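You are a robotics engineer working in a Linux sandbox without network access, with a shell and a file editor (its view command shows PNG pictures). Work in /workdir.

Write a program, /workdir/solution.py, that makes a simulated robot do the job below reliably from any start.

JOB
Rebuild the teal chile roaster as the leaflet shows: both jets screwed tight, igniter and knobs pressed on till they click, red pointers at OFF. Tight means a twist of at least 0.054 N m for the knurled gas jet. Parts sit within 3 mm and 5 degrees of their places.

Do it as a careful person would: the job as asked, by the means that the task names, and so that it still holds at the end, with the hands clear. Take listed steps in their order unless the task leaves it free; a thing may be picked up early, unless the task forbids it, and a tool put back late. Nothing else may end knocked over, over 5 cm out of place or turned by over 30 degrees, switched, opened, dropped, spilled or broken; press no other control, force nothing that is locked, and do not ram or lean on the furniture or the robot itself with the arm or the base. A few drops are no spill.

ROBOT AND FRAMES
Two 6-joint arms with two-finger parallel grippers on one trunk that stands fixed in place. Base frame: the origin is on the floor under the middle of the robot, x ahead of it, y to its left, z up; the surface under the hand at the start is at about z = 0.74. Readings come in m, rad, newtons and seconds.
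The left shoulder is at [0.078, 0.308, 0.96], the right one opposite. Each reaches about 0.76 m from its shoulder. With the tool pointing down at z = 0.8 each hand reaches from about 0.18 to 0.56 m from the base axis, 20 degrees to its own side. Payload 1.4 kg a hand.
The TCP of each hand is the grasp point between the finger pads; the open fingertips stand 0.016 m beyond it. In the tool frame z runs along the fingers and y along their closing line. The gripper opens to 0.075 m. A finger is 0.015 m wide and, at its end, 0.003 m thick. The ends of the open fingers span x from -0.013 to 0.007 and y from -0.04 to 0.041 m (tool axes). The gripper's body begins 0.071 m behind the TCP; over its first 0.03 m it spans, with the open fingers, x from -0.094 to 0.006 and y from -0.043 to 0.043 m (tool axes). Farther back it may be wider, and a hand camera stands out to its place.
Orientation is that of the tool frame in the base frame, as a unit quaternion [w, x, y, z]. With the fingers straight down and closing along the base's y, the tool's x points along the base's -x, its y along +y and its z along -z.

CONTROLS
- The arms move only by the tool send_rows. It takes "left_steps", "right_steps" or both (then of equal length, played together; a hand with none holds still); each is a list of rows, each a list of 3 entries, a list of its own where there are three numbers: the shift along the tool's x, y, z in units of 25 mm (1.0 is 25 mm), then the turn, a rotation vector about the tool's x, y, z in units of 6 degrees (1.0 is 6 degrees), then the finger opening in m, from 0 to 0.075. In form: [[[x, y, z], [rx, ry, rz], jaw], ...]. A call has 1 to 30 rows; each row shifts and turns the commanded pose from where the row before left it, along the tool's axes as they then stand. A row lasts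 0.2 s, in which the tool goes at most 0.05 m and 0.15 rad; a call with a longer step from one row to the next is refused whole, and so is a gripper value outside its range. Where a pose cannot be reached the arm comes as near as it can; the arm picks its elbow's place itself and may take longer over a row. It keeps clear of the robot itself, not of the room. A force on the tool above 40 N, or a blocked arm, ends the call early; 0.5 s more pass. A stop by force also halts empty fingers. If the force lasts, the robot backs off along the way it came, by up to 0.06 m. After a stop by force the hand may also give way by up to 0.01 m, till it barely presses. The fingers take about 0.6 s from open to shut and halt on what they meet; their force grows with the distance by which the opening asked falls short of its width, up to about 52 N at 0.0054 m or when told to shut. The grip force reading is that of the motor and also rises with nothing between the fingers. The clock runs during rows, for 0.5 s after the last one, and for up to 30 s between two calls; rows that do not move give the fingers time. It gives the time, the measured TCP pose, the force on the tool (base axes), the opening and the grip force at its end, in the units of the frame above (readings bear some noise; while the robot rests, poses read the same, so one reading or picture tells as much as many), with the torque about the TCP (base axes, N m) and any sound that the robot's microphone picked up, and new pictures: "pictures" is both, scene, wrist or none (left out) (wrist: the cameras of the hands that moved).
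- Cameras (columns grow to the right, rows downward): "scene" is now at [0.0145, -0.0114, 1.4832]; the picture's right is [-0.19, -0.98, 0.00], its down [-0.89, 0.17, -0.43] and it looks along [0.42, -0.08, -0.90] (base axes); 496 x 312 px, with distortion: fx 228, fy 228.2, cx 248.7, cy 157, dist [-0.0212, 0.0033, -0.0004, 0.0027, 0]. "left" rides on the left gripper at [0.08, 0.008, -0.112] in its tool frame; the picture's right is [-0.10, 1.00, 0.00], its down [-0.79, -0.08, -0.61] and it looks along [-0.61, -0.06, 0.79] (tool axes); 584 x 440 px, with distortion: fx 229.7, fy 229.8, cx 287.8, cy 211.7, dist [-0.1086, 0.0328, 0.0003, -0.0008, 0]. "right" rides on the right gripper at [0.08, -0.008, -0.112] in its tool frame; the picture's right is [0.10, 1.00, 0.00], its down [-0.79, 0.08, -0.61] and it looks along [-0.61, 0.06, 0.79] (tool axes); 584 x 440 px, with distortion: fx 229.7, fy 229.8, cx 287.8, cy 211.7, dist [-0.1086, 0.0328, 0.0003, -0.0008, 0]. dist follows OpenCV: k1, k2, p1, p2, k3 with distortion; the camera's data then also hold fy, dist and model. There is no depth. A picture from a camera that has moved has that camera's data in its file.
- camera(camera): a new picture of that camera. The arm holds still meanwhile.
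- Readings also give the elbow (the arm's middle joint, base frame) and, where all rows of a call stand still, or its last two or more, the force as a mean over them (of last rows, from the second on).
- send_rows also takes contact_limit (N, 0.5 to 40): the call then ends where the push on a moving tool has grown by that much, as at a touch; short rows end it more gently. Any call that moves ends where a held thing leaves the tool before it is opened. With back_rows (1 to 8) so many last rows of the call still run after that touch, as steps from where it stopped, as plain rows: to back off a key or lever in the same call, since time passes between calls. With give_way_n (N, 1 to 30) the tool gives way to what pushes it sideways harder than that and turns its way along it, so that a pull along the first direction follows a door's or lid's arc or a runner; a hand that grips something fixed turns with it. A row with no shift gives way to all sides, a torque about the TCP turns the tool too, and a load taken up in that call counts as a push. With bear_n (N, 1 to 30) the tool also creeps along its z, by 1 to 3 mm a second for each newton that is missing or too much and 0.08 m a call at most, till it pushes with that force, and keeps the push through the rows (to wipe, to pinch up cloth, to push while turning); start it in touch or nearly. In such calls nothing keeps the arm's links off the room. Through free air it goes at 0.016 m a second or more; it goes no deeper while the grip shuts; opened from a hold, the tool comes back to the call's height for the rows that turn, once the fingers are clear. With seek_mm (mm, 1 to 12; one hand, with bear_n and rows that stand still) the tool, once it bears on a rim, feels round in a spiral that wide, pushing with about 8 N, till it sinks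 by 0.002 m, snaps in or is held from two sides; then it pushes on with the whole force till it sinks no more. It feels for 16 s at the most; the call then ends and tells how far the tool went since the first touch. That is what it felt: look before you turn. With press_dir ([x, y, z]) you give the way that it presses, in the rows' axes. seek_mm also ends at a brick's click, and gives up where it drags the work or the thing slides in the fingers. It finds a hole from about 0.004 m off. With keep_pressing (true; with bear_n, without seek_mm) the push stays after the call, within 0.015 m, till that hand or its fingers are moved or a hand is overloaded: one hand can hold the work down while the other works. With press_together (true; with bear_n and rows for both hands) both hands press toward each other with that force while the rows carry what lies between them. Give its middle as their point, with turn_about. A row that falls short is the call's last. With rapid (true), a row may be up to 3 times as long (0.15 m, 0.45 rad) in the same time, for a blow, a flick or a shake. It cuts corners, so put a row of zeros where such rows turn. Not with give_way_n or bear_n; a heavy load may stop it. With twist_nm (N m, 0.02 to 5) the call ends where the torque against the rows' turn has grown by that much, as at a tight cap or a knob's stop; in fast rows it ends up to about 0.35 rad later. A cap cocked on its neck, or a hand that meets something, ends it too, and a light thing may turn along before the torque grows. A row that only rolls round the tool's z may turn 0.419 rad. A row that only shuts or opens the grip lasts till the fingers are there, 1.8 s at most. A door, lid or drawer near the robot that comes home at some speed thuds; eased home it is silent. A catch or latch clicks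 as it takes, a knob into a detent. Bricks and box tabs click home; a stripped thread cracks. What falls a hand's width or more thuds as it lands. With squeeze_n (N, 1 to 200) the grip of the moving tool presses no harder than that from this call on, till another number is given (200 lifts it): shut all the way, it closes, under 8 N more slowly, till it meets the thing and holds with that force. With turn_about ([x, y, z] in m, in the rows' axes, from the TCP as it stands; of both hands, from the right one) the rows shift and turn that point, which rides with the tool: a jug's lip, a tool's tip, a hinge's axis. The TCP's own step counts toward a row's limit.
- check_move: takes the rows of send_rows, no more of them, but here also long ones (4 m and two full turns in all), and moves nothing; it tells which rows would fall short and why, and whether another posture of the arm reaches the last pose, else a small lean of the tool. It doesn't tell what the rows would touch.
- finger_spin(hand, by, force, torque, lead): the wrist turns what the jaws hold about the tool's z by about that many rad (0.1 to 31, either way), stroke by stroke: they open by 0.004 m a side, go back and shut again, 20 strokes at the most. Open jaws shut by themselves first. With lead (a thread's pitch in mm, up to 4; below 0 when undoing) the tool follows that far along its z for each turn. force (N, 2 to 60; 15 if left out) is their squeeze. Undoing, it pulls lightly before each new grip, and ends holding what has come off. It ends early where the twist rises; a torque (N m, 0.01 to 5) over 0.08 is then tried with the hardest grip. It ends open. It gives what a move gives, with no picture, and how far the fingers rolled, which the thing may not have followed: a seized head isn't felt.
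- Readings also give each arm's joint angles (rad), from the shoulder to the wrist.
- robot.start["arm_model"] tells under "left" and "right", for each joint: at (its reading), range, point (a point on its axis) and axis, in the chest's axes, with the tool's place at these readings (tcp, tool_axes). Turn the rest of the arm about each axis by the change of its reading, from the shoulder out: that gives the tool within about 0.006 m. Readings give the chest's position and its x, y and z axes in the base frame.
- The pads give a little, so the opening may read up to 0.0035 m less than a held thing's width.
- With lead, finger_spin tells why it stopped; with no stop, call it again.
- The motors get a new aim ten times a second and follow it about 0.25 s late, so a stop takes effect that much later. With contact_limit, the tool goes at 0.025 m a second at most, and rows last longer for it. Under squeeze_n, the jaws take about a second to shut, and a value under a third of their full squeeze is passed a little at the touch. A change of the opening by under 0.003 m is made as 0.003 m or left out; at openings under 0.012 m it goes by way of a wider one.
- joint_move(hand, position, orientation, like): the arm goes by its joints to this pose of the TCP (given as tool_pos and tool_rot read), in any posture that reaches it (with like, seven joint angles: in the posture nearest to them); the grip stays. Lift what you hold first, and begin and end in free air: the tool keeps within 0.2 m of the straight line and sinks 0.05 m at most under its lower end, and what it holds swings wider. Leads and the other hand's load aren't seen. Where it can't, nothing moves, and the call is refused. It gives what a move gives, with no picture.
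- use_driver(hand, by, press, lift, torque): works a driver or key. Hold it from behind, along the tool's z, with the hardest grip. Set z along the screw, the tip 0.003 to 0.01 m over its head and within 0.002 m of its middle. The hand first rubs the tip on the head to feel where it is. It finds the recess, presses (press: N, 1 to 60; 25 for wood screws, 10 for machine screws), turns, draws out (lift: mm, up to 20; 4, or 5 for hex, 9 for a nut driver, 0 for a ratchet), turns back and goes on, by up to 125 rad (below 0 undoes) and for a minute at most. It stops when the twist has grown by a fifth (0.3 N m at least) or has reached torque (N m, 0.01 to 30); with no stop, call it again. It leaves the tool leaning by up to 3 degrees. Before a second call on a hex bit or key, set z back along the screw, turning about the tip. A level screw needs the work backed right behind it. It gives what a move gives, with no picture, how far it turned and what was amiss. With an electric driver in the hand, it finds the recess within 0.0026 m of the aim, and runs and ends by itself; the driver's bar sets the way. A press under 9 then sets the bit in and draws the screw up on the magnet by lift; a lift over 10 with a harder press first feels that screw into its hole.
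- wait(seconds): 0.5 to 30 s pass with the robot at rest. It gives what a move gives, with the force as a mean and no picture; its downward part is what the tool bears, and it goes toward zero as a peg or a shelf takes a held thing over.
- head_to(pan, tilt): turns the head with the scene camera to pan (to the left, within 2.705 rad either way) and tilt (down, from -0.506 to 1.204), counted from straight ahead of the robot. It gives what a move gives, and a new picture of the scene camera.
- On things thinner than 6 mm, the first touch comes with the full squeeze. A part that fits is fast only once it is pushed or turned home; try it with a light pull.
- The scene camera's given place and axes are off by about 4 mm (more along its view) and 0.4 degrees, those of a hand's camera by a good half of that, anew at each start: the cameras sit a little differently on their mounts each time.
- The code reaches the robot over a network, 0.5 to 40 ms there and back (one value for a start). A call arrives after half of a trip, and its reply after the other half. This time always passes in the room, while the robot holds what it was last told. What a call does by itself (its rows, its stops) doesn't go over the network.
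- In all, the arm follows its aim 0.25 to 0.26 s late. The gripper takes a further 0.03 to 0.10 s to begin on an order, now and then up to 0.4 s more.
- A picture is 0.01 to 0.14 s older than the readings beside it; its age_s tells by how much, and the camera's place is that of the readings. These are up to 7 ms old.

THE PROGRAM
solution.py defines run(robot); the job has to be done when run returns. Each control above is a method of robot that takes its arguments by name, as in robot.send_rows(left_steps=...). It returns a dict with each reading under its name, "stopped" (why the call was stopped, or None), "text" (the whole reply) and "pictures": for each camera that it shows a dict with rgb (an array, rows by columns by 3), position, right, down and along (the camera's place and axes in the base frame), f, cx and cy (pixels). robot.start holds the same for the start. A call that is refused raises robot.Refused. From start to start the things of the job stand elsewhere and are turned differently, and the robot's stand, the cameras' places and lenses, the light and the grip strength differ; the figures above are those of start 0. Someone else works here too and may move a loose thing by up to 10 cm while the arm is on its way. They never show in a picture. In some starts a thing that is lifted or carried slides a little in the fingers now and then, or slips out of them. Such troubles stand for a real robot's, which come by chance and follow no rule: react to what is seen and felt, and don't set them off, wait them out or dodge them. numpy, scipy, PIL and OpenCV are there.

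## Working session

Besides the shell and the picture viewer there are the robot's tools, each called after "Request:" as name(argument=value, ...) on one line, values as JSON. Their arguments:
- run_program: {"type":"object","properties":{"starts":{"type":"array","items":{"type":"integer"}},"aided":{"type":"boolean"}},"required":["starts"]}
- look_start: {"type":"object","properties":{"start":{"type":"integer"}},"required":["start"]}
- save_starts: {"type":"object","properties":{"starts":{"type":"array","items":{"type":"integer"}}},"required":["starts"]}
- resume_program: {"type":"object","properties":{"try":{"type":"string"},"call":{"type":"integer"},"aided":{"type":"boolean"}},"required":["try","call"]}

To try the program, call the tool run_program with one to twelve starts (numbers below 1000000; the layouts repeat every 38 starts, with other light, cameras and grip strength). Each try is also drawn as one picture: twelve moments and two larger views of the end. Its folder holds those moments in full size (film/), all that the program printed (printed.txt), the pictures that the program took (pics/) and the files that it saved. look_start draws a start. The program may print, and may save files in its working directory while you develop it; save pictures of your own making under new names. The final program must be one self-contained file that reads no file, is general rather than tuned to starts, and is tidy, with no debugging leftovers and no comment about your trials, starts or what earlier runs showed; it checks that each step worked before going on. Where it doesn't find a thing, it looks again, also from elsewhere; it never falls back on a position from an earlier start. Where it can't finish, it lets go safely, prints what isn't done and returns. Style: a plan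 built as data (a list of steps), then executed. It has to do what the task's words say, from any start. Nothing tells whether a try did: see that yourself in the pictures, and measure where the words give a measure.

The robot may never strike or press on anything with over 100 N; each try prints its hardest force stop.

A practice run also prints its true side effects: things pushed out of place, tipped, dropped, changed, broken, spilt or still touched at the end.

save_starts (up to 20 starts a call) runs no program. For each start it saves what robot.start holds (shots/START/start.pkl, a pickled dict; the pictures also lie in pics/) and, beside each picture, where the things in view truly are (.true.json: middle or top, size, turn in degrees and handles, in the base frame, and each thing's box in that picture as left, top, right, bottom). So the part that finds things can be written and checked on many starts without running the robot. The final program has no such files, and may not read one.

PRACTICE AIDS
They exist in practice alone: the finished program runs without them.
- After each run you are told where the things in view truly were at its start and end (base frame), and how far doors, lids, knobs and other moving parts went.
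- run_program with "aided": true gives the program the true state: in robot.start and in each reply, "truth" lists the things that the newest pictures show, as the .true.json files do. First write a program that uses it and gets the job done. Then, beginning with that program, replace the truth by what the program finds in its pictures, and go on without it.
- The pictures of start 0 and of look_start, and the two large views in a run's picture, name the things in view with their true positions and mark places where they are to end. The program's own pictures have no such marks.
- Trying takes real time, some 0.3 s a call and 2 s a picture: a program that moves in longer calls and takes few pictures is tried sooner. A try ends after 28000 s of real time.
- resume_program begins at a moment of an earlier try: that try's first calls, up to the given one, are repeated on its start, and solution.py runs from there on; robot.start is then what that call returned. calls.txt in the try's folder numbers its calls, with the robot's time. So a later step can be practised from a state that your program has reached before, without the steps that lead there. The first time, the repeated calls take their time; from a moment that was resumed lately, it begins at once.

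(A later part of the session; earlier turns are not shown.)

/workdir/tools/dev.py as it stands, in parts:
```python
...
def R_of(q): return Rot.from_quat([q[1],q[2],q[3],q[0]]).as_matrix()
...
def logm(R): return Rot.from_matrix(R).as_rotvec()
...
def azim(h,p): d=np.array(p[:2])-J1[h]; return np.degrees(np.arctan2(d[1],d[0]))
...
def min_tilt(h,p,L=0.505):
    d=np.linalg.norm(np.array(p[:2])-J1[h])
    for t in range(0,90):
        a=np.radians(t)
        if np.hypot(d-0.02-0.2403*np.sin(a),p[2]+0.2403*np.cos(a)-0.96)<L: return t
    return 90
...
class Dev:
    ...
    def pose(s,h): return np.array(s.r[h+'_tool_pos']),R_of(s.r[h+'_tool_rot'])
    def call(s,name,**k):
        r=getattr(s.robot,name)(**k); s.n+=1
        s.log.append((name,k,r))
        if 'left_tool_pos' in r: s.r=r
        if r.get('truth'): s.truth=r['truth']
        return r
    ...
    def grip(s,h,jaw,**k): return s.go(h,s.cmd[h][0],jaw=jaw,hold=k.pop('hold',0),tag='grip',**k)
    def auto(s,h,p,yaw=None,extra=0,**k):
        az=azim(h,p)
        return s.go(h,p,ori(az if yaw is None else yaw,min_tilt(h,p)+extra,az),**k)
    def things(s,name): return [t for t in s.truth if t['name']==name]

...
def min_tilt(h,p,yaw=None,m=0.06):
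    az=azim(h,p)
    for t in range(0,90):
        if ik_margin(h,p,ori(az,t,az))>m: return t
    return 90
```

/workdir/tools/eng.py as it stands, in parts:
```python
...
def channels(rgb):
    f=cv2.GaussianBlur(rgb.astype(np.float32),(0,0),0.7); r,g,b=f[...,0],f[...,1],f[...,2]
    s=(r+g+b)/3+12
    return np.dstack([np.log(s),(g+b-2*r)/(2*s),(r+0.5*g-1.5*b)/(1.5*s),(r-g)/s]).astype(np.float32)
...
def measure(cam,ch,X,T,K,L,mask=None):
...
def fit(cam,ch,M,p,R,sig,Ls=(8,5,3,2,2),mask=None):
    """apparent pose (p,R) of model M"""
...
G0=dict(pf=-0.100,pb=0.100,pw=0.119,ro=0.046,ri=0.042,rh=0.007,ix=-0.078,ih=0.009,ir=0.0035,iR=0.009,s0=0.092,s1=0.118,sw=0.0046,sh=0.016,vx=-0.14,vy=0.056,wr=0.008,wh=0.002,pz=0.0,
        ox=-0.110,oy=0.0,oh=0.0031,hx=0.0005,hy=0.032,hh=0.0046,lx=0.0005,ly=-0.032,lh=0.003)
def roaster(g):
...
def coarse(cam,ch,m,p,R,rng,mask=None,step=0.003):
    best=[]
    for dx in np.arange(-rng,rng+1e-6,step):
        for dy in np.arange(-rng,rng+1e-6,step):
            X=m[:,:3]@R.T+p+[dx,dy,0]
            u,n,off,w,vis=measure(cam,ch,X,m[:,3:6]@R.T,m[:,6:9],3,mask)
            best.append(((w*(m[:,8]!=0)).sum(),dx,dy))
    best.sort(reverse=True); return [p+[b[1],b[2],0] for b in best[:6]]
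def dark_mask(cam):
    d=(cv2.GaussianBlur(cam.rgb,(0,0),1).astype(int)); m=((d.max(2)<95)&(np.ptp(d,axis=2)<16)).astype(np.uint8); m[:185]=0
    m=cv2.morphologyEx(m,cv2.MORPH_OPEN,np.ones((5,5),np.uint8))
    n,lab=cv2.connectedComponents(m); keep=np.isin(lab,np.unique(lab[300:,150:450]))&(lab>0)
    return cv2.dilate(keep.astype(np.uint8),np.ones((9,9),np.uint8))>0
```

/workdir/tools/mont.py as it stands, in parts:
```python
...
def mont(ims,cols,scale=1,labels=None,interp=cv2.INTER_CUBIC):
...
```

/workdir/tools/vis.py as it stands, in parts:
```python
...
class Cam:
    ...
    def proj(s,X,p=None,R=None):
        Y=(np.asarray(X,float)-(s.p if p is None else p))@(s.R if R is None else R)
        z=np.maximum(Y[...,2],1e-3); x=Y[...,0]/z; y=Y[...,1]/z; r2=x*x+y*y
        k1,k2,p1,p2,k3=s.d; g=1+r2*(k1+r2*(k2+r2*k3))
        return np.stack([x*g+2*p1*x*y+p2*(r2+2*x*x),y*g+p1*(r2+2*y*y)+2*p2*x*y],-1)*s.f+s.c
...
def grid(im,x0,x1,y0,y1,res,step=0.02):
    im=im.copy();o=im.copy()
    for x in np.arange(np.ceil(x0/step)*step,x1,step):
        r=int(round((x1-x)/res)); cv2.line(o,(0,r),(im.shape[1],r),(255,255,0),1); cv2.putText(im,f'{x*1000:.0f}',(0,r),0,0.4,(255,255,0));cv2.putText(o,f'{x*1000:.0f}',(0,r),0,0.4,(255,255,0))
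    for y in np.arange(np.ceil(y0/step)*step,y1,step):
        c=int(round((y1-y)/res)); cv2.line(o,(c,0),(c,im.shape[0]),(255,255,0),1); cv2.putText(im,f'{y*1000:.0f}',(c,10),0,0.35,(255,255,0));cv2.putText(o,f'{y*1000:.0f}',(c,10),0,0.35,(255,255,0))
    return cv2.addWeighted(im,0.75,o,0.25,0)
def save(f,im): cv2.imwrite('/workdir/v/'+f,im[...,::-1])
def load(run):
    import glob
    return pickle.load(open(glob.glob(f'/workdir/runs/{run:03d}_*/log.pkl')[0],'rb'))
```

View /workdir/v/a.png

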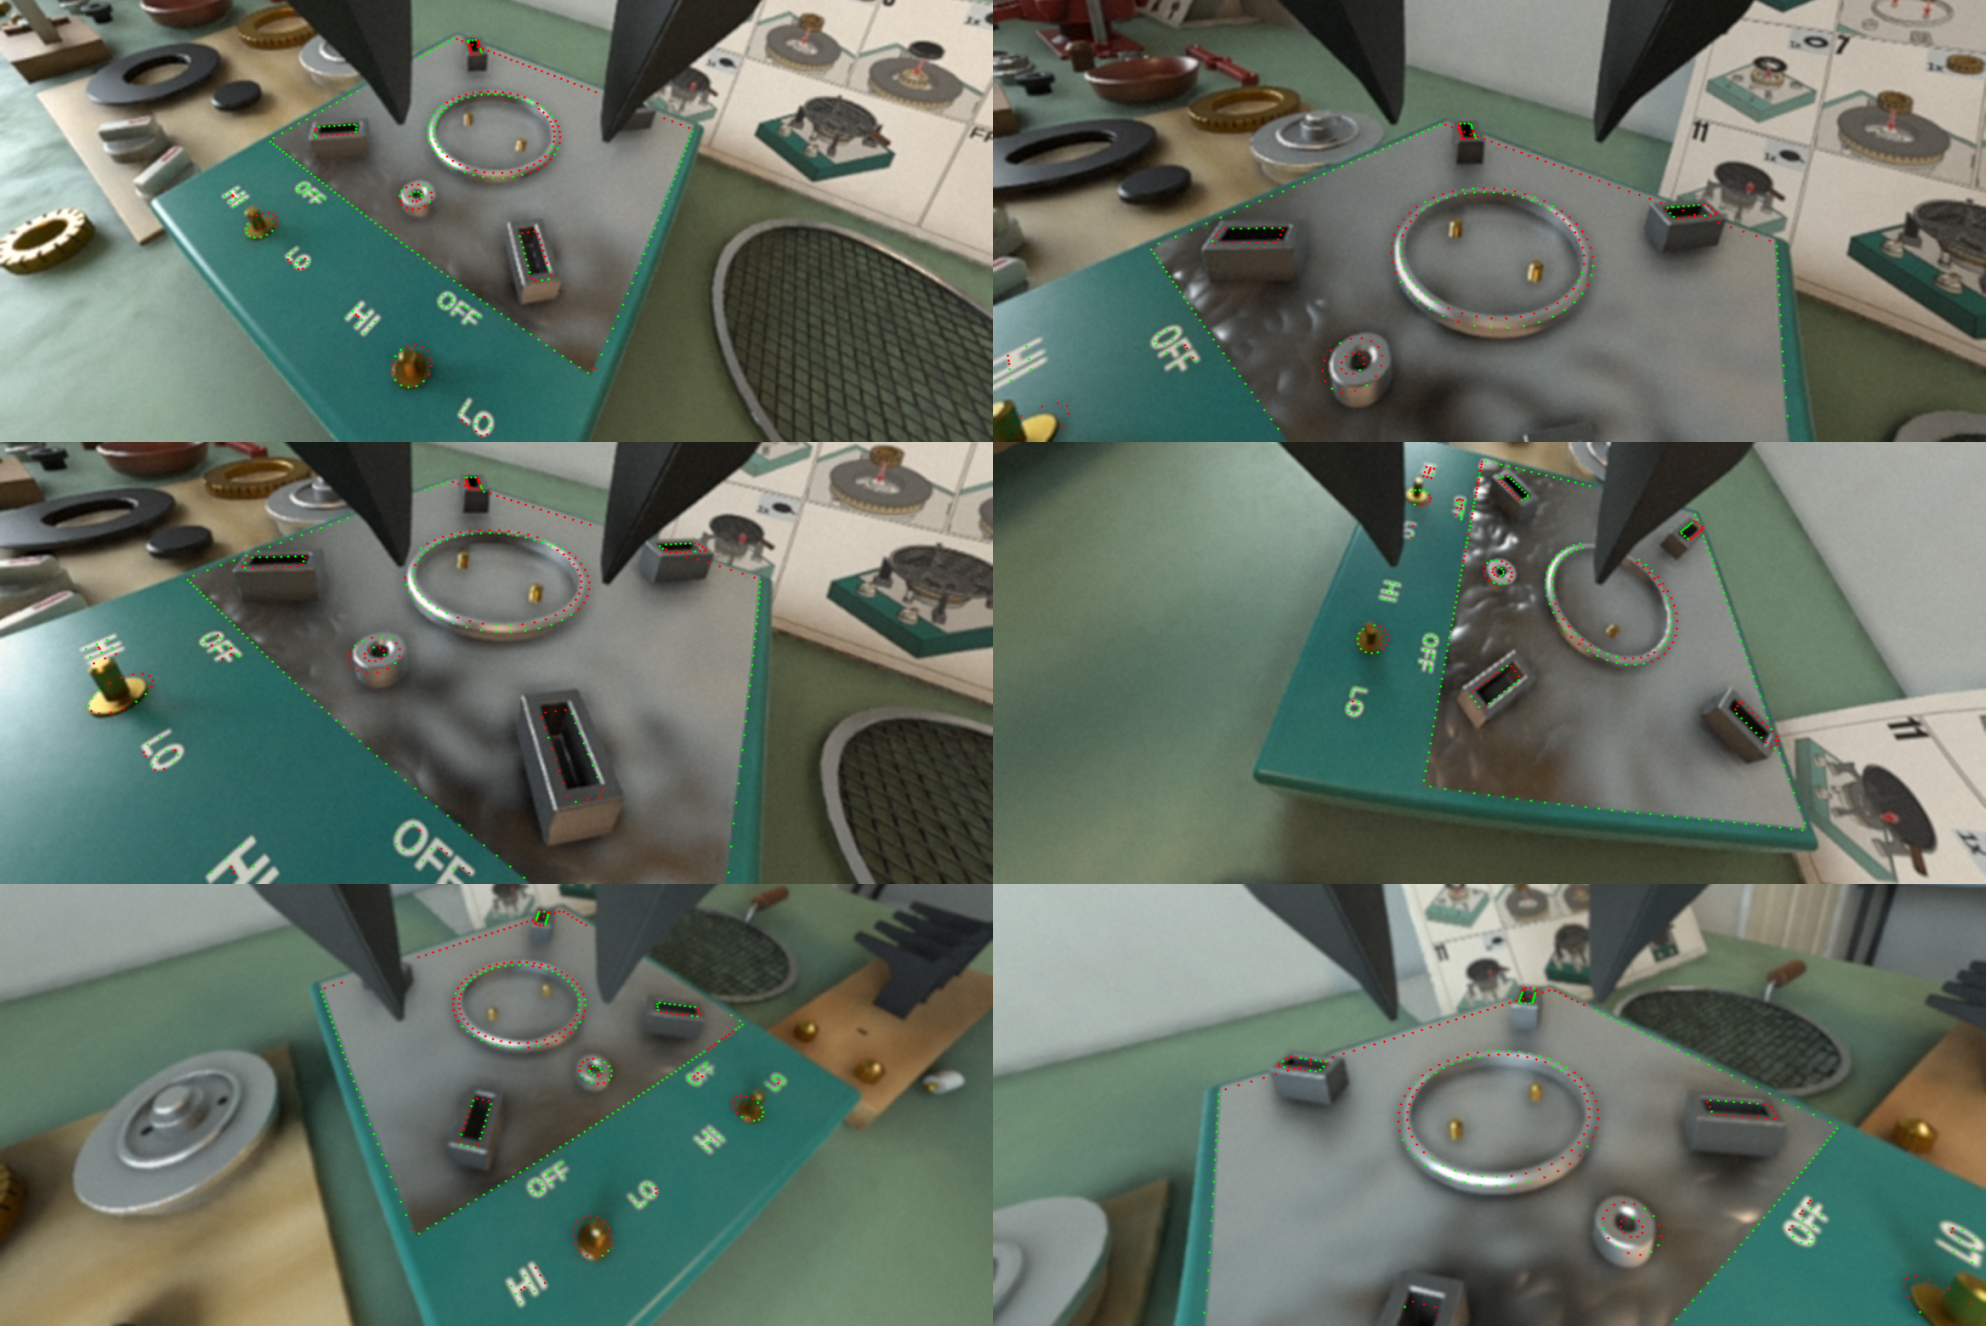

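```bash
cd /workdir/tools; cat > geo2.py <<'E'
from eng import *
out=[o for o in pickle.load(open('geo1.pkl','rb')) if o[5]>0.33]
Ls={r:load(r) for r in(5,6)}
V=[]
for run,i,h,p,R,s in out:
    cam=Cam(Ls[run][i][2]['pictures'][h]); V.append([cam,channels(cam.rgb),dark_mask(cam),p,R,run,i,h])
g=dict(G0); keys=[k for k in g if k not in('pw',)]
def ba(V,g,keys,model,Lseq,sig=[.01]*3+[.05]*3):
  for L in Lseq:
    M=model(g); dM=[]
    for k in keys:
        g2=dict(g); g2[k]+=1e-5; dM.append((model(g2)[:,:3]-M[:,:3])/1e-5)
    dM=np.array(dM); nk=len(keys); meas=[]
    for v in V:
        cam,ch,mask,p,R=v[:5]; X=M[:,:3]@R.T+p
        u,n,off,w,vis=measure(cam,ch,X,M[:,3:6]@R.T,M[:,6:9],L,mask)
        gg=np.stack([((cam.proj(X+1e-4*e)-u)*n).sum(1)/1e-4 for e in np.eye(3)],1)
        meas.append((np.hstack([gg,np.cross(X-p,gg)]),np.einsum('kni,ni->nk',dM,gg@R),off,w))
    N=nk+6*len(V); x=np.zeros(N)
    for it in range(5):
        A=np.diag(np.r_[np.full(nk,1/0.002**2),np.tile(1/np.array(sig)**2,len(V))]); b=np.zeros(N); tot=[]
        for j,(J,Jg,off,w) in enumerate(meas):
            ix=np.r_[np.arange(nk),nk+6*j+np.arange(6)]; JJ=np.hstack([Jg,J]); res=off-JJ@x[ix]
            ww=w/(1+(res/max(0.6,L*0.5*0.7**it))**2)**2
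            A[np.ix_(ix,ix)]+=JJ.T@(JJ*ww[:,None]); b[ix]+=JJ.T@(ww*off); tot.append(abs(res[w>0.3]))
        x=np.linalg.solve(A,b)
    for k,d in zip(keys,x): g[k]+=d
    for j,v in enumerate(V): v[3]=v[3]+x[nk+6*j:][:3]; v[4]=rv(x[nk+6*j:][3:6])@v[4]
    print(L,np.median(np.concatenate(tot)))
ba(V,g,keys,roaster,(6,5,5,4,4,3,3,3,2,2,2,2))
print({k:round(float(v)*1000,2) for k,v in g.items()})
pickle.dump((g,[v[3:] for v in V]),open('geo2.pkl','wb'))
# orthophoto
acc=[];b=(-0.18,0.11,-0.13,0.13);res=0.00025
for cam,ch,mask,p,R,run,i,h in V:
    print(run,i,h,(p*1000).round(1),np.degrees(logm(R)).round(1))
    if run!=5 and h=='left': continue
    xs=np.arange(b[1],b[0],-res); ys=np.arange(b[3],b[2],-res)
    X=np.stack(np.broadcast_arrays(xs[:,None],ys[None,:],0.),-1)@R.T+p
    uv=cam.proj(X).astype(np.float32); im=cv2.remap(cam.rgb,uv[...,0],uv[...,1],cv2.INTER_CUBIC).astype(np.float32)
    w=cv2.remap((~mask).astype(np.float32),uv[...,0],uv[...,1],cv2.INTER_LINEAR)
    d=X-cam.p; D=np.linalg.norm(d,axis=2); w=w*((-d[...,2]/D**2)**4)*((d@cam.R[:,2])>0.5*D)
    acc.append((im*w[...,None],w))
o=(sum(a for a,w in acc)/(sum(w for a,w in acc)[...,None]+1e-9)).clip(0,255).astype(np.uint8)
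o=grid(o,*b,res,0.01)
for X in roaster(g): cv2.circle(o,(int(round((b[3]-X[1])/res)),int(round((b[1]-X[0])/res))),1,(255,0,0),-1)
save('a.png',o)
E
time python3 geo2.py
```

```text
6 0.319939094158838
5 0.29593743965903085
5 0.2943859064153855
4 0.2813085701464969
4 0.27690729701350886
3 0.2637624287285789
3 0.26097754993771055
3 0.2614647931394827
2 0.24715180059785227
2 0.24444671132988846
2 0.24516895458512172
2 0.24457603202732883
{'pf': -99.91, 'pb': 105.11, 'pw': 119.0, 'ro': 45.4, 'ri': 40.53, 'rh': 6.65, 'ix': -75.7, 'ih': 8.8, 'ir': 2.85, 'iR': 9.48, 's0': 90.27, 's1': 114.6, 'sw': 3.78, 'sh': 16.41, 'vx': -140.84, 'vy': 56.43, 'wr': 6.96, 'wh': 0.35, 'pz': -0.69, 'ox': -109.51, 'oy': 0.14, 'oh': 3.19, 'hx': 2.51, 'hy': 32.1, 'hh': 4.6, 'lx': 2.32, 'ly': -31.78, 'lh': 2.89}
6 1 right [598.3   6.9 798.3] [ 0.8  1.  -0.6]
6 2 right [597.6   6.5 797.8] [ 1.   0.8 -0.1]
6 3 right [597.5   5.8 800. ] [1.2 0.7 0.2]
6 4 right [598.    4.6 802.2] [1.3 0.5 0.4]
6 5 right [595.4   8.6 802.5] [ 0.5 -0.5 -1.9]
6 6 right [597.9   5.4 800.2] [ 1.2  0.6 -0.1]
6 7 right [598.    5.  799.2] [ 1.1  0.8 -0.3]
6 8 right [600.1   6.7 800.6] [1.4 0.6 0.3]
6 9 right [600.6   2.1 797.2] [ 1.7  0.8 -0.4]
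6 10 right [596.5   6.5 796.3] [ 1.   0.9 -0.2]
6 11 right [597.5   4.3 798. ] [ 1.2  0.6 -0.3]
6 18 left [599.9 -12.1 803.7] [ 0.6 -1.9 -1.6]
6 19 left [602.3 -14.2 807.3] [-0.3 -2.4 -1.7]
6 20 left [600.7 -11.4 808.1] [-0.5 -2.8 -1.6]
6 23 left [599.6 -12.2 809.4] [-0.4 -3.  -1.6]
6 24 left [600.  -13.  807.4] [-0.7 -2.4 -1.5]
6 25 left [599.6 -13.  815.4] [-0.4 -3.3 -1.2]
6 26 left [598.9 -18.  807.4] [-0.5 -2.2 -1.9]
5 1 right [582.7  12.7 783.1] [-0.6  3.3  3.9]
5 2 right [579.7   2.8 771.7] [-2.1  4.3  3.8]
5 3 right [597.9   3.9 789.4] [-1.8  1.9  3.9]
5 4 right [601.4  -0.6 792.3] [-2.5  1.6  3.6]
5 6 right [597.4  -1.6 791.3] [-3.   1.8  3.1]
5 7 right [595.9   6.5 788.9] [-1.5  2.1  3.9]
5 8 right [594.   11.1 787.6] [-0.6  2.4  4. ]
5 9 right [601.6   8.6 786.5] [-2.1  1.5  3.2]
5 10 right [586.6   5.9 792.4] [-2.4  2.7  3.7]
5 11 right [595.6   8.3 785.7] [-0.1  2.4  3.6]
5 12 right [587.7  13.8 782.7] [-1.   2.5  3.9]
5 13 right [577.9  14.7 781.3] [-0.8  2.1  3.8]
5 20 left [589.9  -5.2 793.6] [-1.   2.8  0.2]
5 21 left [590.7  -0.9 792.6] [-0.9  2.7  0.1]
5 22 left [592.    0.1 794.8] [-1.   2.3 -0.4]
5 23 left [593.    2.  795.6] [-0.6  2.2 -0.6]
5 24 left [593.3   3.1 797. ] [-0.7  2.4 -0.7]
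5 25 left [592.7   0.3 795. ] [-1.   2.5 -0.1]
5 26 left [593.4   1.6 795.1] [-0.8  2.6  0.3]
5 27 left [595.1  -0.8 788.4] [-0.5  2.2 -0.7]
5 28 left [593.2   2.3 790.1] [-0.2  2.6  0.1]
real	0m8.257s
user	0m7.272s
sys	0m1.592s
```

View /workdir/v/a.png

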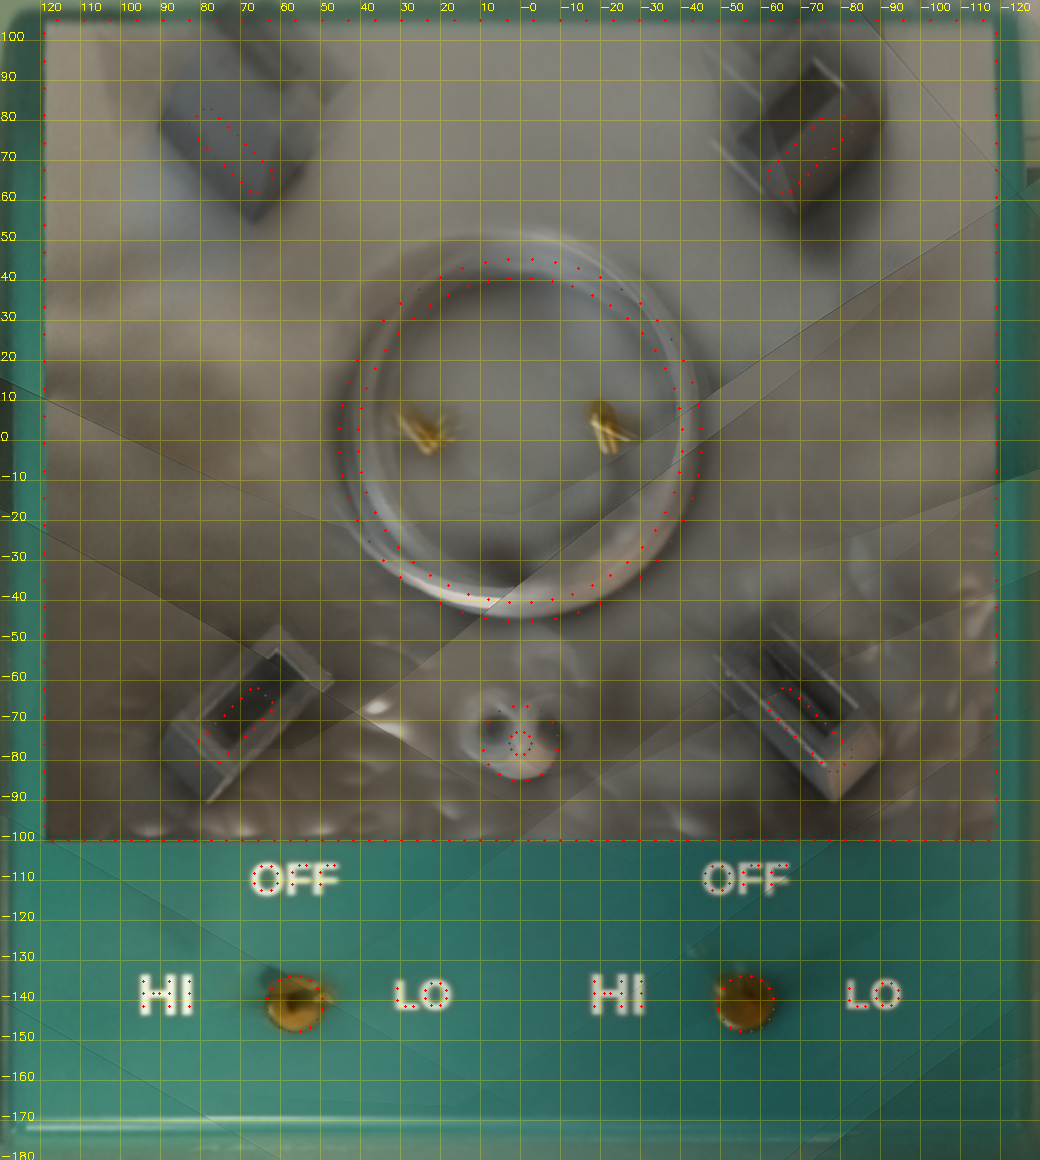

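```bash
cd /workdir/tools; sed -i "s/^g=dict(G0); keys/g=dict(G0); g['pw']=0.1181; keys/" geo2.py; python3 geo2.py | grep pf; cat > err1.py <<'E'
from eng import *
from scipy.optimize import least_squares
g,V=pickle.load(open('geo2.pkl','rb'))
Ls={r:load(r) for r in(5,6)}
for run in(5,6):
  for h in('right','left'):
    K=Kin(Ls[run][0][2]['arm_model'][h]); D=[]
    for p,R,rr,i,hh in V:
        if rr!=run or hh!=h: continue
        r=Ls[run][i][2]; cam=Cam(r['pictures'][h]); q=np.array(r[h+'_joint angles'])[IDX]
        tp,tR=np.array(r[h+'_tool_pos']),R_of(r[h+'_tool_rot'])
        # world correction taking apparent to true
        Rc=R.T; o=np.array([0.6,0,0.8])
        dp=o+Rc@(tp-p)-tp; e=np.r_[dp,logm(Rc)]
        _,_,J,P=K.fk(q); dq=np.linalg.solve(J,e)
        dist=np.linalg.norm(tp[:2]-J1[h])
        print(run,h,i,'q',q.round(2),'dp',(dp*1000).round(1),'dq',np.degrees(dq).round(1))
E
python3 err1.py
```

```text
{'pf': -99.15, 'pb': 104.31, 'pw': 118.1, 'ro': 45.06, 'ri': 40.23, 'rh': 6.6, 'ix': -75.12, 'ih': 8.73, 'ir': 2.82, 'iR': 9.4, 's0': 89.58, 's1': 113.73, 'sw': 3.75, 'sh': 16.28, 'vx': -139.77, 'vy': 56.0, 'wr': 6.91, 'wh': 0.34, 'pz': -0.68, 'ox': -108.69, 'oy': 0.11, 'oh': 3.16, 'hx': 2.48, 'hy': 31.82, 'hh': 4.6, 'lx': 2.3, 'ly': -31.52, 'lh': 2.87}
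5 right 1 q [ 0.25  0.72  0.96  1.46  1.57 -0.  ] dp [-4.4 -2.8  4.2] dq [-0.5 -5.9  8.5 -6.   0.2  3.4]
5 right 2 q [0.4  1.06 0.44 1.57 1.57 0.01] dp [ 2.6 -0.1 14.4] dq [ -0.4 -13.2  21.9 -13.5   0.    3.4]
5 right 3 q [0.43 1.08 0.52 1.19 1.57 0.02] dp [-5.4 -2.9  5.1] dq [ -0.2 -12.6  23.8 -13.7   0.5   3.8]
5 right 4 q [0.43 1.06 0.69 0.79 1.57 0.02] dp [-5.9 -2.4  4.5] dq [-0.1 -8.  15.3 -9.8  0.6  3.9]
5 right 6 q [0.3  1.06 0.83 0.5  1.58 0.  ] dp [-5.4 -4.3  3.8] dq [-0.4 -6.  12.  -8.6  0.1  3.5]
5 right 7 q [0.42 1.07 0.63 1.22 1.57 0.01] dp [-4.2 -2.7  4.7] dq [-0.3 -8.7 15.7 -9.6  0.4  3.6]
5 right 8 q [0.46 1.08 0.66 1.42 1.57 0.02] dp [-2.5 -1.6  4.5] dq [-0.2 -6.9 11.7 -7.3  0.5  3.8]
5 right 9 q [0.46 0.51 1.71 0.43 1.57 0.03] dp [-7.1 -2.3  5.2] dq [-0.  -3.5  4.9 -3.7  0.4  3.3]
5 right 10 q [ 0.47  0.34  2.14 -0.18  1.58  0.03] dp [ 6.   0.8 -2.8] dq [ 0.3  0.6  2.5 -6.5  2.4  3.4]
5 right 11 q [0.46 0.8  1.17 1.23 1.57 0.55] dp [-3.2  3.6  4.9] dq [ 0.6 -3.5  4.5 -3.3  0.7  4.2]
5 right 12 q [ 0.5   0.84  0.8   1.46  1.57 -0.95] dp [-1.6 -6.6  7.7] dq [-0.7 -4.8  6.7 -4.6  0.4  3.2]
5 right 13 q [ 0.4   0.6   1.2   1.31  1.57 -1.93] dp [ 5.5 -8.5 10.4] dq [-1.1 -1.3 -0.1 -0.8  0.1  2.6]
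5 left 20 q [0.25 0.72 0.96 1.45 1.57 0.  ] dp [5.1 1.3 0.9] dq [ 0.3 -1.7  2.3 -3.   1.7  0.1]
5 left 21 q [0.4  1.03 0.48 1.53 1.57 0.01] dp [ 4.7 -2.1  2.4] dq [ 0.7 -2.7  4.4 -3.9  1.9  0.4]
5 left 22 q [0.43 1.05 0.58 1.15 1.57 0.02] dp [ 4.6 -3.1  3.4] dq [ 0.7 -1.   1.3 -2.1  2.1  0.4]
5 left 23 q [0.43 1.07 0.7  0.78 1.58 0.01] dp [ 4.2 -3.5  4.4] dq [ 0.6 -0.8  1.2 -2.2  1.9  0.2]
5 left 24 q [0.3  1.05 0.82 0.5  1.58 0.  ] dp [ 2.7 -4.4  6.7] dq [ 0.8 -1.5  2.4 -3.   2.   0.1]
5 left 25 q [0.41 1.05 0.66 1.2  1.57 0.01] dp [ 5.  -2.7  2.6] dq [ 0.7 -1.1  1.6 -2.4  2.   0.4]
5 left 26 q [0.46 1.08 0.66 1.41 1.57 0.02] dp [ 5.7 -2.8 -0.8] dq [ 0.6 -0.9  1.6 -2.6  1.8  0.3]
5 left 27 q [0.46 0.41 1.94 0.13 1.58 0.02] dp [ 3.  -2.5  6.6] dq [ 0.8 -0.9  0.5 -1.4  2.1  0.3]
5 left 28 q [ 0.51  0.82  0.83  1.45  1.57 -0.95] dp [ 1.4 -4.   2.5] dq [ 0.9 -2.2  3.4 -3.4  1.5  0.7]
6 right 1 q [0.25 0.66 1.05 1.37 1.57 0.  ] dp [ 2.9 -4.5 -0. ] dq [-0.2 -0.4  0.6 -1.   1.  -0.9]
6 right 2 q [0.5  0.96 0.74 1.12 1.57 0.  ] dp [ 2.4 -4.1  0.6] dq [-0.1 -0.3  0.5 -0.4  1.1 -0.6]
6 right 3 q [0.52 1.02 0.76 0.74 1.57 0.  ] dp [ 2.4 -3.3 -1. ] dq [ 0.   0.2 -0.2 -0.   1.3 -0.6]
6 right 4 q [0.52 1.14 0.7  0.47 1.57 0.  ] dp [ 2.3 -3.  -3.1] dq [ 0.   0.6 -0.7  0.3  1.2 -0.7]
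6 right 5 q [0.42 1.16 0.72 0.34 1.58 0.  ] dp [ 6.5 -4.5 -3.5] dq [-1.   3.  -5.4  3.1 -2.1 -1.9]
6 right 6 q [0.51 1.06 0.77 0.84 1.57 0.  ] dp [ 2.7 -3.8 -0.9] dq [-0.1  0.3 -0.3  0.1  1.1 -0.8]
6 right 7 q [0.55 1.08 0.72 1.11 1.57 0.  ] dp [ 3.  -3.9 -0.8] dq [-0.1  0.1 -0.  -0.2  1.2 -0.7]
6 right 8 q [ 0.55  0.61  1.69  0.14  1.57 -0.  ] dp [ 0.9 -4.3 -1.3] dq [ 0.  -0.   0.3  0.   1.3 -0.7]
6 right 9 q [0.54 0.98 0.91 1.18 1.57 0.53] dp [ 0.8 -1.5  0.7] dq [ 0.5  0.2 -0.7  0.7  1.9 -0.1]
6 right 10 q [ 0.6   0.84  0.97  1.08  1.6  -0.97] dp [ 3.  -4.2  1.6] dq [-0.2 -0.3  0.4 -0.3  1.2 -0.7]
6 right 11 q [ 0.56  0.77  1.28  0.65  1.61 -1.72] dp [ 2.2 -2.   1.3] dq [ 0.   0.2 -0.4  0.2  1.1 -0.9]
6 left 18 q [0.25 0.68 1.03 1.38 1.57 0.01] dp [ 0.9  7.7 -3. ] dq [-1.5  1.7 -1.9  1.9 -1.   0.1]
6 left 19 q [0.5  0.96 0.72 1.12 1.57 0.01] dp [ 1.2 10.5 -5. ] dq [-1.4  2.4 -3.6  3.5 -0.8  0.6]
6 left 20 q [0.52 1.02 0.75 0.75 1.57 0.  ] dp [ 3.7  9.6 -8. ] dq [-1.2  3.9 -6.7  5.5 -0.6  0.9]
6 left 23 q [0.51 1.07 0.77 0.84 1.57 0.  ] dp [ 2.6 10.1 -7.9] dq [-1.3  3.9 -6.4  5.3 -0.9  0.7]
6 left 24 q [0.54 1.07 0.75 1.09 1.57 0.  ] dp [ 1.6  9.1 -3.7] dq [-1.2  3.  -5.1  4.4 -0.5  0.5]
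6 left 25 q [0.55 0.61 1.69 0.14 1.57 0.  ] dp [  3.2   9.9 -10. ] dq [-1.6  2.  -2.5  3.5 -1.3  0.5]
6 left 26 q [ 0.59  0.82  0.99  1.06  1.59 -0.97] dp [ 3.5 12.8 -4.6] dq [-1.7  1.8 -2.7  2.9 -0.7  0.4]
```

```bash
cd /workdir; cat >> tools/eng.py <<'E'
G1={k:v/1000 for k,v in {'pf': -99.15, 'pb': 104.31, 'pw': 118.1, 'ro': 45.06, 'ri': 40.23, 'rh': 6.6, 'ix': -75.12, 'ih': 8.73, 'ir': 2.82, 'iR': 9.4, 's0': 89.58, 's1': 113.73, 'sw': 3.75, 'sh': 16.28, 'vx': -139.77, 'vy': 56.0, 'wr': 6.91, 'wh': 0.34, 'pz': -0.68, 'ox': -108.69, 'oy': 0.11, 'oh': 3.16, 'hx': 2.48, 'hy': 31.82, 'hh': 4.6, 'lx': 2.3, 'ly': -31.52, 'lh': 2.87}.items()}
M1=roaster(G1)
def roaster_true(d):
    t=d.things('chile roaster')[0]; R=Rz(t['yaw']+90)
    return np.array([t['centre'][0],t['centre'][1],0.80])+R@[0.027,0,0],R
def locate(pic,p,R,rng=0.028):
    cam=Cam(pic); ch=channels(cam.rgb); mask=dark_mask(cam); best=None
    for p1 in (coarse(cam,ch,M1,p,R,rng,mask,0.004) if rng else [p]):
        f=fit(cam,ch,M1,p1,R,[.01]*3+[.05]*3,(10,8,6,4,3,2,2),mask)
        if best is None or f[2]['score']>best[2]['score']: best=f
    print('   roaster',(best[0]*1000).round(1),np.degrees(logm(best[1])).round(1),round(best[2]['score'],2),best[2]['vis'].sum())
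    return best[:2]
E
cat > solution.py <<'E'
import sys; sys.path.insert(0,'/workdir/tools')
from eng import *
def run(robot):
    d=Dev(robot)
    try:
        d.go('right',[0.30,-0.08,0.90],ori(0,0))
        d.go('left',[0.33,0.12,0.95],ori(-90,50),pic='wrist')
        d.go('right',[0.30,-0.08,0.90],ori(0,0),jaw=0.02)
        d.go('left',[0.33,0.04,0.96],ori(-90,70),pic='wrist')
        d.go('left',[0.33,0.12,0.95],ori(-90,50))
        d.go('right',[0.30,-0.08,0.90],ori(90,0),jaw=0.075)
        d.call('camera',camera='left')
        d.auto('left',[0.3,0.4,0.98],extra=10)
        h='right'
        p,R=roaster_true(d); s=np.array([-0.0751,0,0.0])
        r=d.auto(h,p+R@s+[0,0,0.09],extra=5,jaw=0.04,pic='wrist')
        p,R=locate(r['pictures'][h],p,R)
        t=p+R@s; az=azim(h,t); Rt=R@ori(az,min_tilt(h,t+[0,0,0.02])+4)
        r=d.go(h,t+R@[0,0,0.04],Rt,pic='wrist')
        p,R=locate(r['pictures'][h],p,R,0); t=p+R@s
        tip=t+R@[0,0,0.003]
        r=d.go(h,tip-0.013*Rt[:,2]+[0,0,0.004],step=0.005,pic='wrist')
        locate(r['pictures'][h],p,R,0)
        d.by(h,[0,0,-0.012],step=0.002,contact_limit=4)
        d.grip(h,0.0,pic='wrist')
        for i in range(4):
            r=d.by(h,[-0.055,0,0],step=0.008,pic='wrist')
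            print(d.things('chile roaster'))
        d.grip(h,0.04)
        d.by(h,[0,0,0.08],pic='both')
    finally: d.save()
E
```

```text
(no output)
```

Request:
run_program(starts=[2], aided=true)

```text
start 2: the program ran to its end; ended at 38 s after 19 calls; force stops 0; side effects: none; picture: runs/007_start2/film.png
truly, at the start (base frame, m): chile roaster middle [0.573, 0.0, 0.779], turned -90.0 degrees; burner body middle [0.647, 0.221, 0.767], turned -90.0 degrees; large flame ring middle [0.647, 0.367, 0.753], turned -90.0 degrees; large flame cover middle [0.498, 0.365, 0.752], turned -90.0 degrees; small flame ring middle [0.53, 0.183, 0.753], turned -90.0 degrees; small flame cover middle [0.53, 0.255, 0.753], turned -90.0 degrees; pan support middle [0.47, -0.274, 0.784], turned -179.0 degrees; pan support middle [0.471, -0.314, 0.784], turned -179.0 degrees; pan support middle [0.472, -0.354, 0.784], turned -179.0 degrees; pan support middle [0.472, -0.394, 0.784], turned -179.0 degrees; roasting screen middle [0.622, -0.3, 0.758], turned -90.0 degrees; knurled gas jet middle [0.427, -0.175, 0.77], turned -89.0 degrees; knurled gas jet middle [0.473, -0.174, 0.77], turned -89.0 degrees; spark igniter middle [0.45, -0.225, 0.769], turned -89.0 degrees; gas knob middle [0.445, 0.187, 0.76], turned -65.0 degrees; gas knob middle [0.397, 0.273, 0.758], turned -73.0 degrees
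truly, at the end (base frame, m): chile roaster middle [0.435, -0.007, 0.779], turned -92.0 degrees; burner body middle [0.647, 0.221, 0.767], turned -90.0 degrees; large flame ring middle [0.647, 0.367, 0.753], turned -90.0 degrees; large flame cover middle [0.498, 0.365, 0.752], turned -90.0 degrees; small flame ring middle [0.53, 0.183, 0.753], turned -90.0 degrees; small flame cover middle [0.53, 0.255, 0.753], turned -90.0 degrees; pan support middle [0.47, -0.274, 0.784], turned -179.0 degrees; pan support middle [0.471, -0.314, 0.784], turned -179.0 degrees; pan support middle [0.472, -0.354, 0.784], turned -179.0 degrees; pan support middle [0.472, -0.394, 0.784], turned -179.0 degrees; roasting screen middle [0.622, -0.3, 0.758], turned -90.0 degrees; knurled gas jet middle [0.427, -0.175, 0.77], turned -89.0 degrees; knurled gas jet middle [0.473, -0.174, 0.77], turned -89.0 degrees; spark igniter middle [0.45, -0.225, 0.769], turned -89.0 degrees; gas knob middle [0.445, 0.187, 0.76], turned -65.0 degrees; gas knob middle [0.397, 0.273, 0.758], turned -73.0 degrees
, -0.2, -0.8] T [-0.01, -0.04, -0.06] w 0.075 g 0.0 
#9 t21.6 go right p [521.6  -0.2 892.4] lag [ 3.3  0.2 -2.4] [ 0.  -0.2 -0.4] F [-2.8, -1.6, 0.2] T [-0.01, 0.0, 0.01] w 0.04 g 0.0 
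   roaster [604.7   1.8 793. ] [-2.2  1.3  3.4] 0.87 398
#10 t23.1 go right p [532.9   0.6 838.7] lag [-2.3 -1.7 -4. ] [-0.6  0.5  0. ] F [6.0, 4.6, 2.0] T [-0.01, 0.03, -0.04] w 0.04 g 0.1 
   roaster [601.5   2.  789.6] [-2.2  2.1  3.6] 0.81 346
#11 t24.9 go right p [523.8  -2.2 816.5] lag [-0.8 -2.7 -4.9] [-0.4  0.5 -0.2] F [-2.5, -3.1, 1.4] T [0.04, 0.0, 0.06] w 0.04 g 0.1 
   roaster [603.5   7.5 793.9] [-1.8  1.4  3.8] 0.82 309
#12 t25.9 go right p [523.5  -2.7 817.3] lag [ -0.5  -2.2 -17.7] [-0.2  0.3 -0.3] F [-7.2, -5.3, -0.3] T [0.1, -0.06, 0.08] w 0.04 g 0.0 stopped in row 2 (right hand): the force on the tool changed by as much as was asked; the commanded pose now lies on the row's line, as far along as the tool got
#13 t26.8 grip right p [523.8  -3.4 816.9] lag [-0.3  0.7  0.4] [-0.3 -0.1  0.2] F [-0.7, -0.06, 0.08] T [-0.08, -0.08, -0.12] w 0.0174 g 56.5 
#14 t28.9 go right p [517.3  -2.4 816.2] lag [-48.8  -0.3   1.1] [-3.5  8.1  3.7] F [21.2, 8.6, -3.6] T [0.27, 0.35, -0.09] w 0.0168 g 56.5 
[{'name': 'chile roaster', 'centre': [0.573, 0.0, 0.779], 'size': [0.25, 0.296, 0.077], 'yaw': -90.0, 'tilt': 0, 'foot_top_z': [0.74, 0.817]}]
#15 t31.0 go right p [489.1  -5.4 815.4] lag [-75.6   2.7   1.9] [-3.8 12.8  7.2] F [18.5, 1.6, -5.0] T [0.41, -0.09, -0.24] w 0.0168 g 56.1 
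[{'name': 'chile roaster', 'centre': [0.548, -0.003, 0.779], 'size': [0.25, 0.296, 0.077], 'yaw': -90.0, 'tilt': 0, 'foot_top_z': [0.74, 0.817]}]
#16 t33.2 go right p [431.5  -8.8 817.2] lag [-73.    6.1   0.1] [-2.3 12.3  8.1] F [19.4, 2.3, -14.7] T [0.34, 0.03, -0.42] w 0.0168 g 56.0 
[{'name': 'chile roaster', 'centre': [0.491, -0.007, 0.779], 'size': [0.25, 0.296, 0.077], 'yaw': -91.0, 'tilt': 0, 'foot_top_z': [0.74, 0.817]}]
#17 t35.3 go right p [375.   -9.5 819. ] lag [-71.5   6.8  -1.7] [-1.1 12.4  8.7] F [18.3, -0.4, -10.4] T [0.06, -0.26, -0.24] w 0.0168 g 55.9 
[{'name': 'chile roaster', 'centre': [0.435, -0.007, 0.779], 'size': [0.25, 0.296, 0.077], 'yaw': -92.0, 'tilt': 0, 'foot_top_z': [0.74, 0.817]}]
#18 t36.2 grip right p [314.    3.5 816.6] lag [-10.5  -6.2   0.7] [-0.5  1.9  0.7] F [6.74, 3.11, -3.7] T [0.07, -0.12, -0.08] w 0.0398 g 0.2 
#19 t37.5 go right p [304.7  -4.8 897.1] lag [-1.2  2.1  0.2] [ 1.  -0.3  0.3] F [-0.9, -0.8, -1.1] T [0.01, -0.09, -0.02] w 0.0398 g 0.0
```

```bash
cd /workdir/tools; python3 - <<'E'
from eng import *
L=load(7)
ims=[]
for i,h in((2,'left'),(4,'left'),(7,'left'),(11,'right'),(13,'right'),(17,'right')):
    ims.append(L[i][2]['pictures'][h]['rgb'][::-1,::-1][100:])
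save('a.png',mont(ims,3,1.14))
print(L[7][2].keys())
K=Kin(L[0][2]['arm_model']['right'])
for i in (14,15,16,17):
    r=L[i][2]; q=np.array(r['right_joint angles'])[IDX]; p,R,J,P=K.fk(q)
    tau=J.T@np.r_[r['right_wrist_force'],r['right_torque']]
    lag={14:[-48.8,-0.3,1.1,-3.5,8.1,3.7],15:[-75.6,2.7,1.9,-3.8,12.8,7.2],16:[-73,6.1,.1,-2.3,12.3,8.1],17:[-71.5,6.8,-1.7,-1.1,12.4,8.7]}[i]
    pc=p+np.array(lag[:3])/1000; Rc=rv(np.radians(lag[3:]))@R; qc=q.copy()
    for it in range(20):
        p2,R2,J2,_=K.fk(qc); qc+=np.linalg.solve(J2,np.r_[pc-p2,logm(Rc@R2.T)])*0.7
    print(tau.round(2),(qc-q).round(3),(-tau/(qc-q)).round(0))
E
```

```text
dict_keys(['stopped', 'text', 'taken', 'truth', 'pictures'])
[-2.46 -1.2  -5.58 -4.77  0.33  0.1 ] [ 0.042 -0.035  0.022  0.163 -0.038 -0.008] [ 59. -35. 253.  29.   9.  13.]
[-5.01 -0.09 -4.01 -3.42  1.25  0.09] [ 0.066 -0.059  0.03   0.244 -0.105 -0.015] [ 75.  -2. 134.  14.  12.   6.]
[-5.21  4.13 -1.58 -2.65  1.23  0.29] [ 0.073 -0.052  0.026  0.208 -0.136 -0.012] [71. 79. 60. 13.  9. 25.]
[-5.68  2.3  -1.82 -2.23  1.96 -0.13] [ 0.077 -0.047  0.025  0.175 -0.169 -0.008] [ 74.  49.  72.  13.  12. -16.]
```

View /workdir/v/a.png

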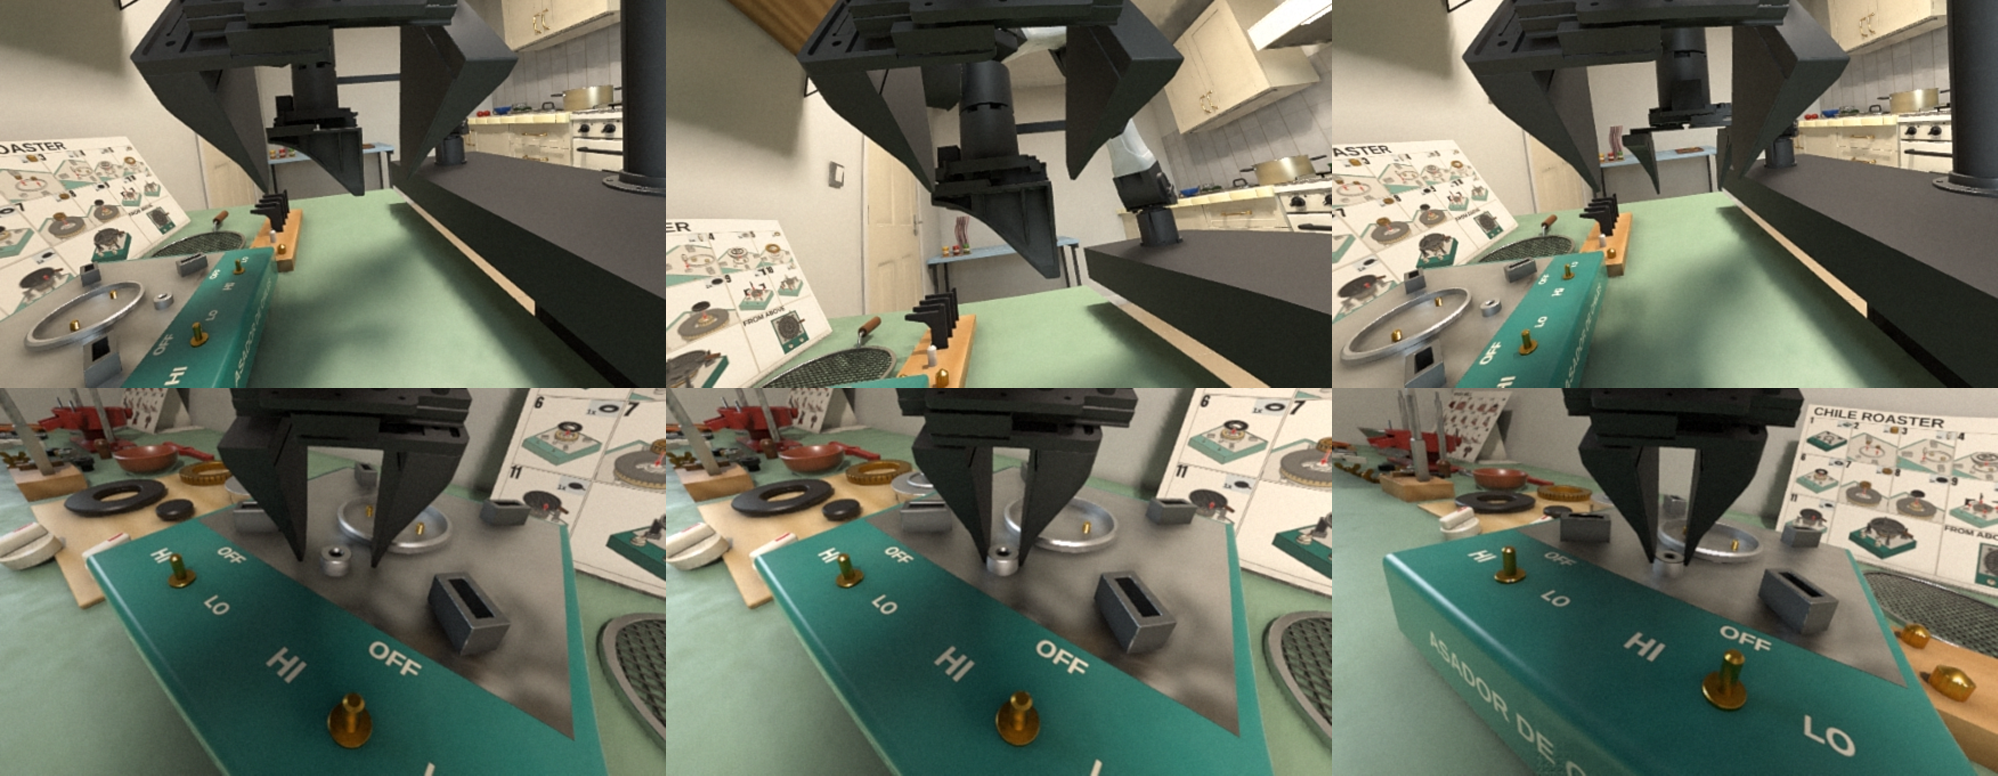

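```bash
cd /workdir; cat > solution.py <<'E'
import sys; sys.path.insert(0,'/workdir/tools')
from eng import *
def ik(K,p,R,q):
    q=q.copy()
    for it in range(12):
        p2,R2,J,_=K.fk(q); q+=np.linalg.solve(J,np.r_[p-p2,logm(R@R2.T)])
    return q
def run(robot):
    d=Dev(robot); h='right'; K=Kin(robot.start['arm_model'][h]); d.show=lambda *a:None
    try:
        d.go(h,[0.36,-0.03,0.86],ori(42,0))
        q=lambda:ik(K,*d.pose(h),np.array(d.r[h+'_joint angles'])[IDX])
        q0=ik(K,*d.cmd[h],q())
        for k in [1,2,3,4,5,6,7,8,7,6,5,4,3,2,1,0,-1,-2,-3,-4,-5,-6,-7,-8,-6,-4,-2,0,2,4]:
            qc=q0+k*0.003*np.array([1,1,-1,1,1,1])
            d.go(h,*K.fk(qc)[:2],hold=0)
            print(k,((q()-q0)*1000).round(1),'lag',((qc-q())*1000).round(1))
        rng=np.random.default_rng(0)
        for trial in range(12):
            qt=q0+rng.normal(0,0.02,6)
            rows=[]
            amps=[[1,-.85,.7,-.55,.4,-.25,.1,0],[1,1,-.8,-.8,.6,.6,-.45,-.45,.3,.3,-.15,-.15,0]][trial%2]
            for a in [0,0]+amps:
                p,R=K.fk(qt+a*0.016*np.array([.7,1,-1,1,1,1]))[:2]
                rows+=d.rows(h,p,R,0.075,n=1); d.cmd[h]=[p,R]
            d.call('send_rows',right_steps=rows)
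            print('dither',trial%2,((qt-q())*1000).round(1),((d.cmd[h][0]-d.pose(h)[0])*1000).round(1))
        d.call('wait',seconds=5);print(((qt-q())*1000).round(1))
    finally: d.save()
E
```

```text
(no output)
```

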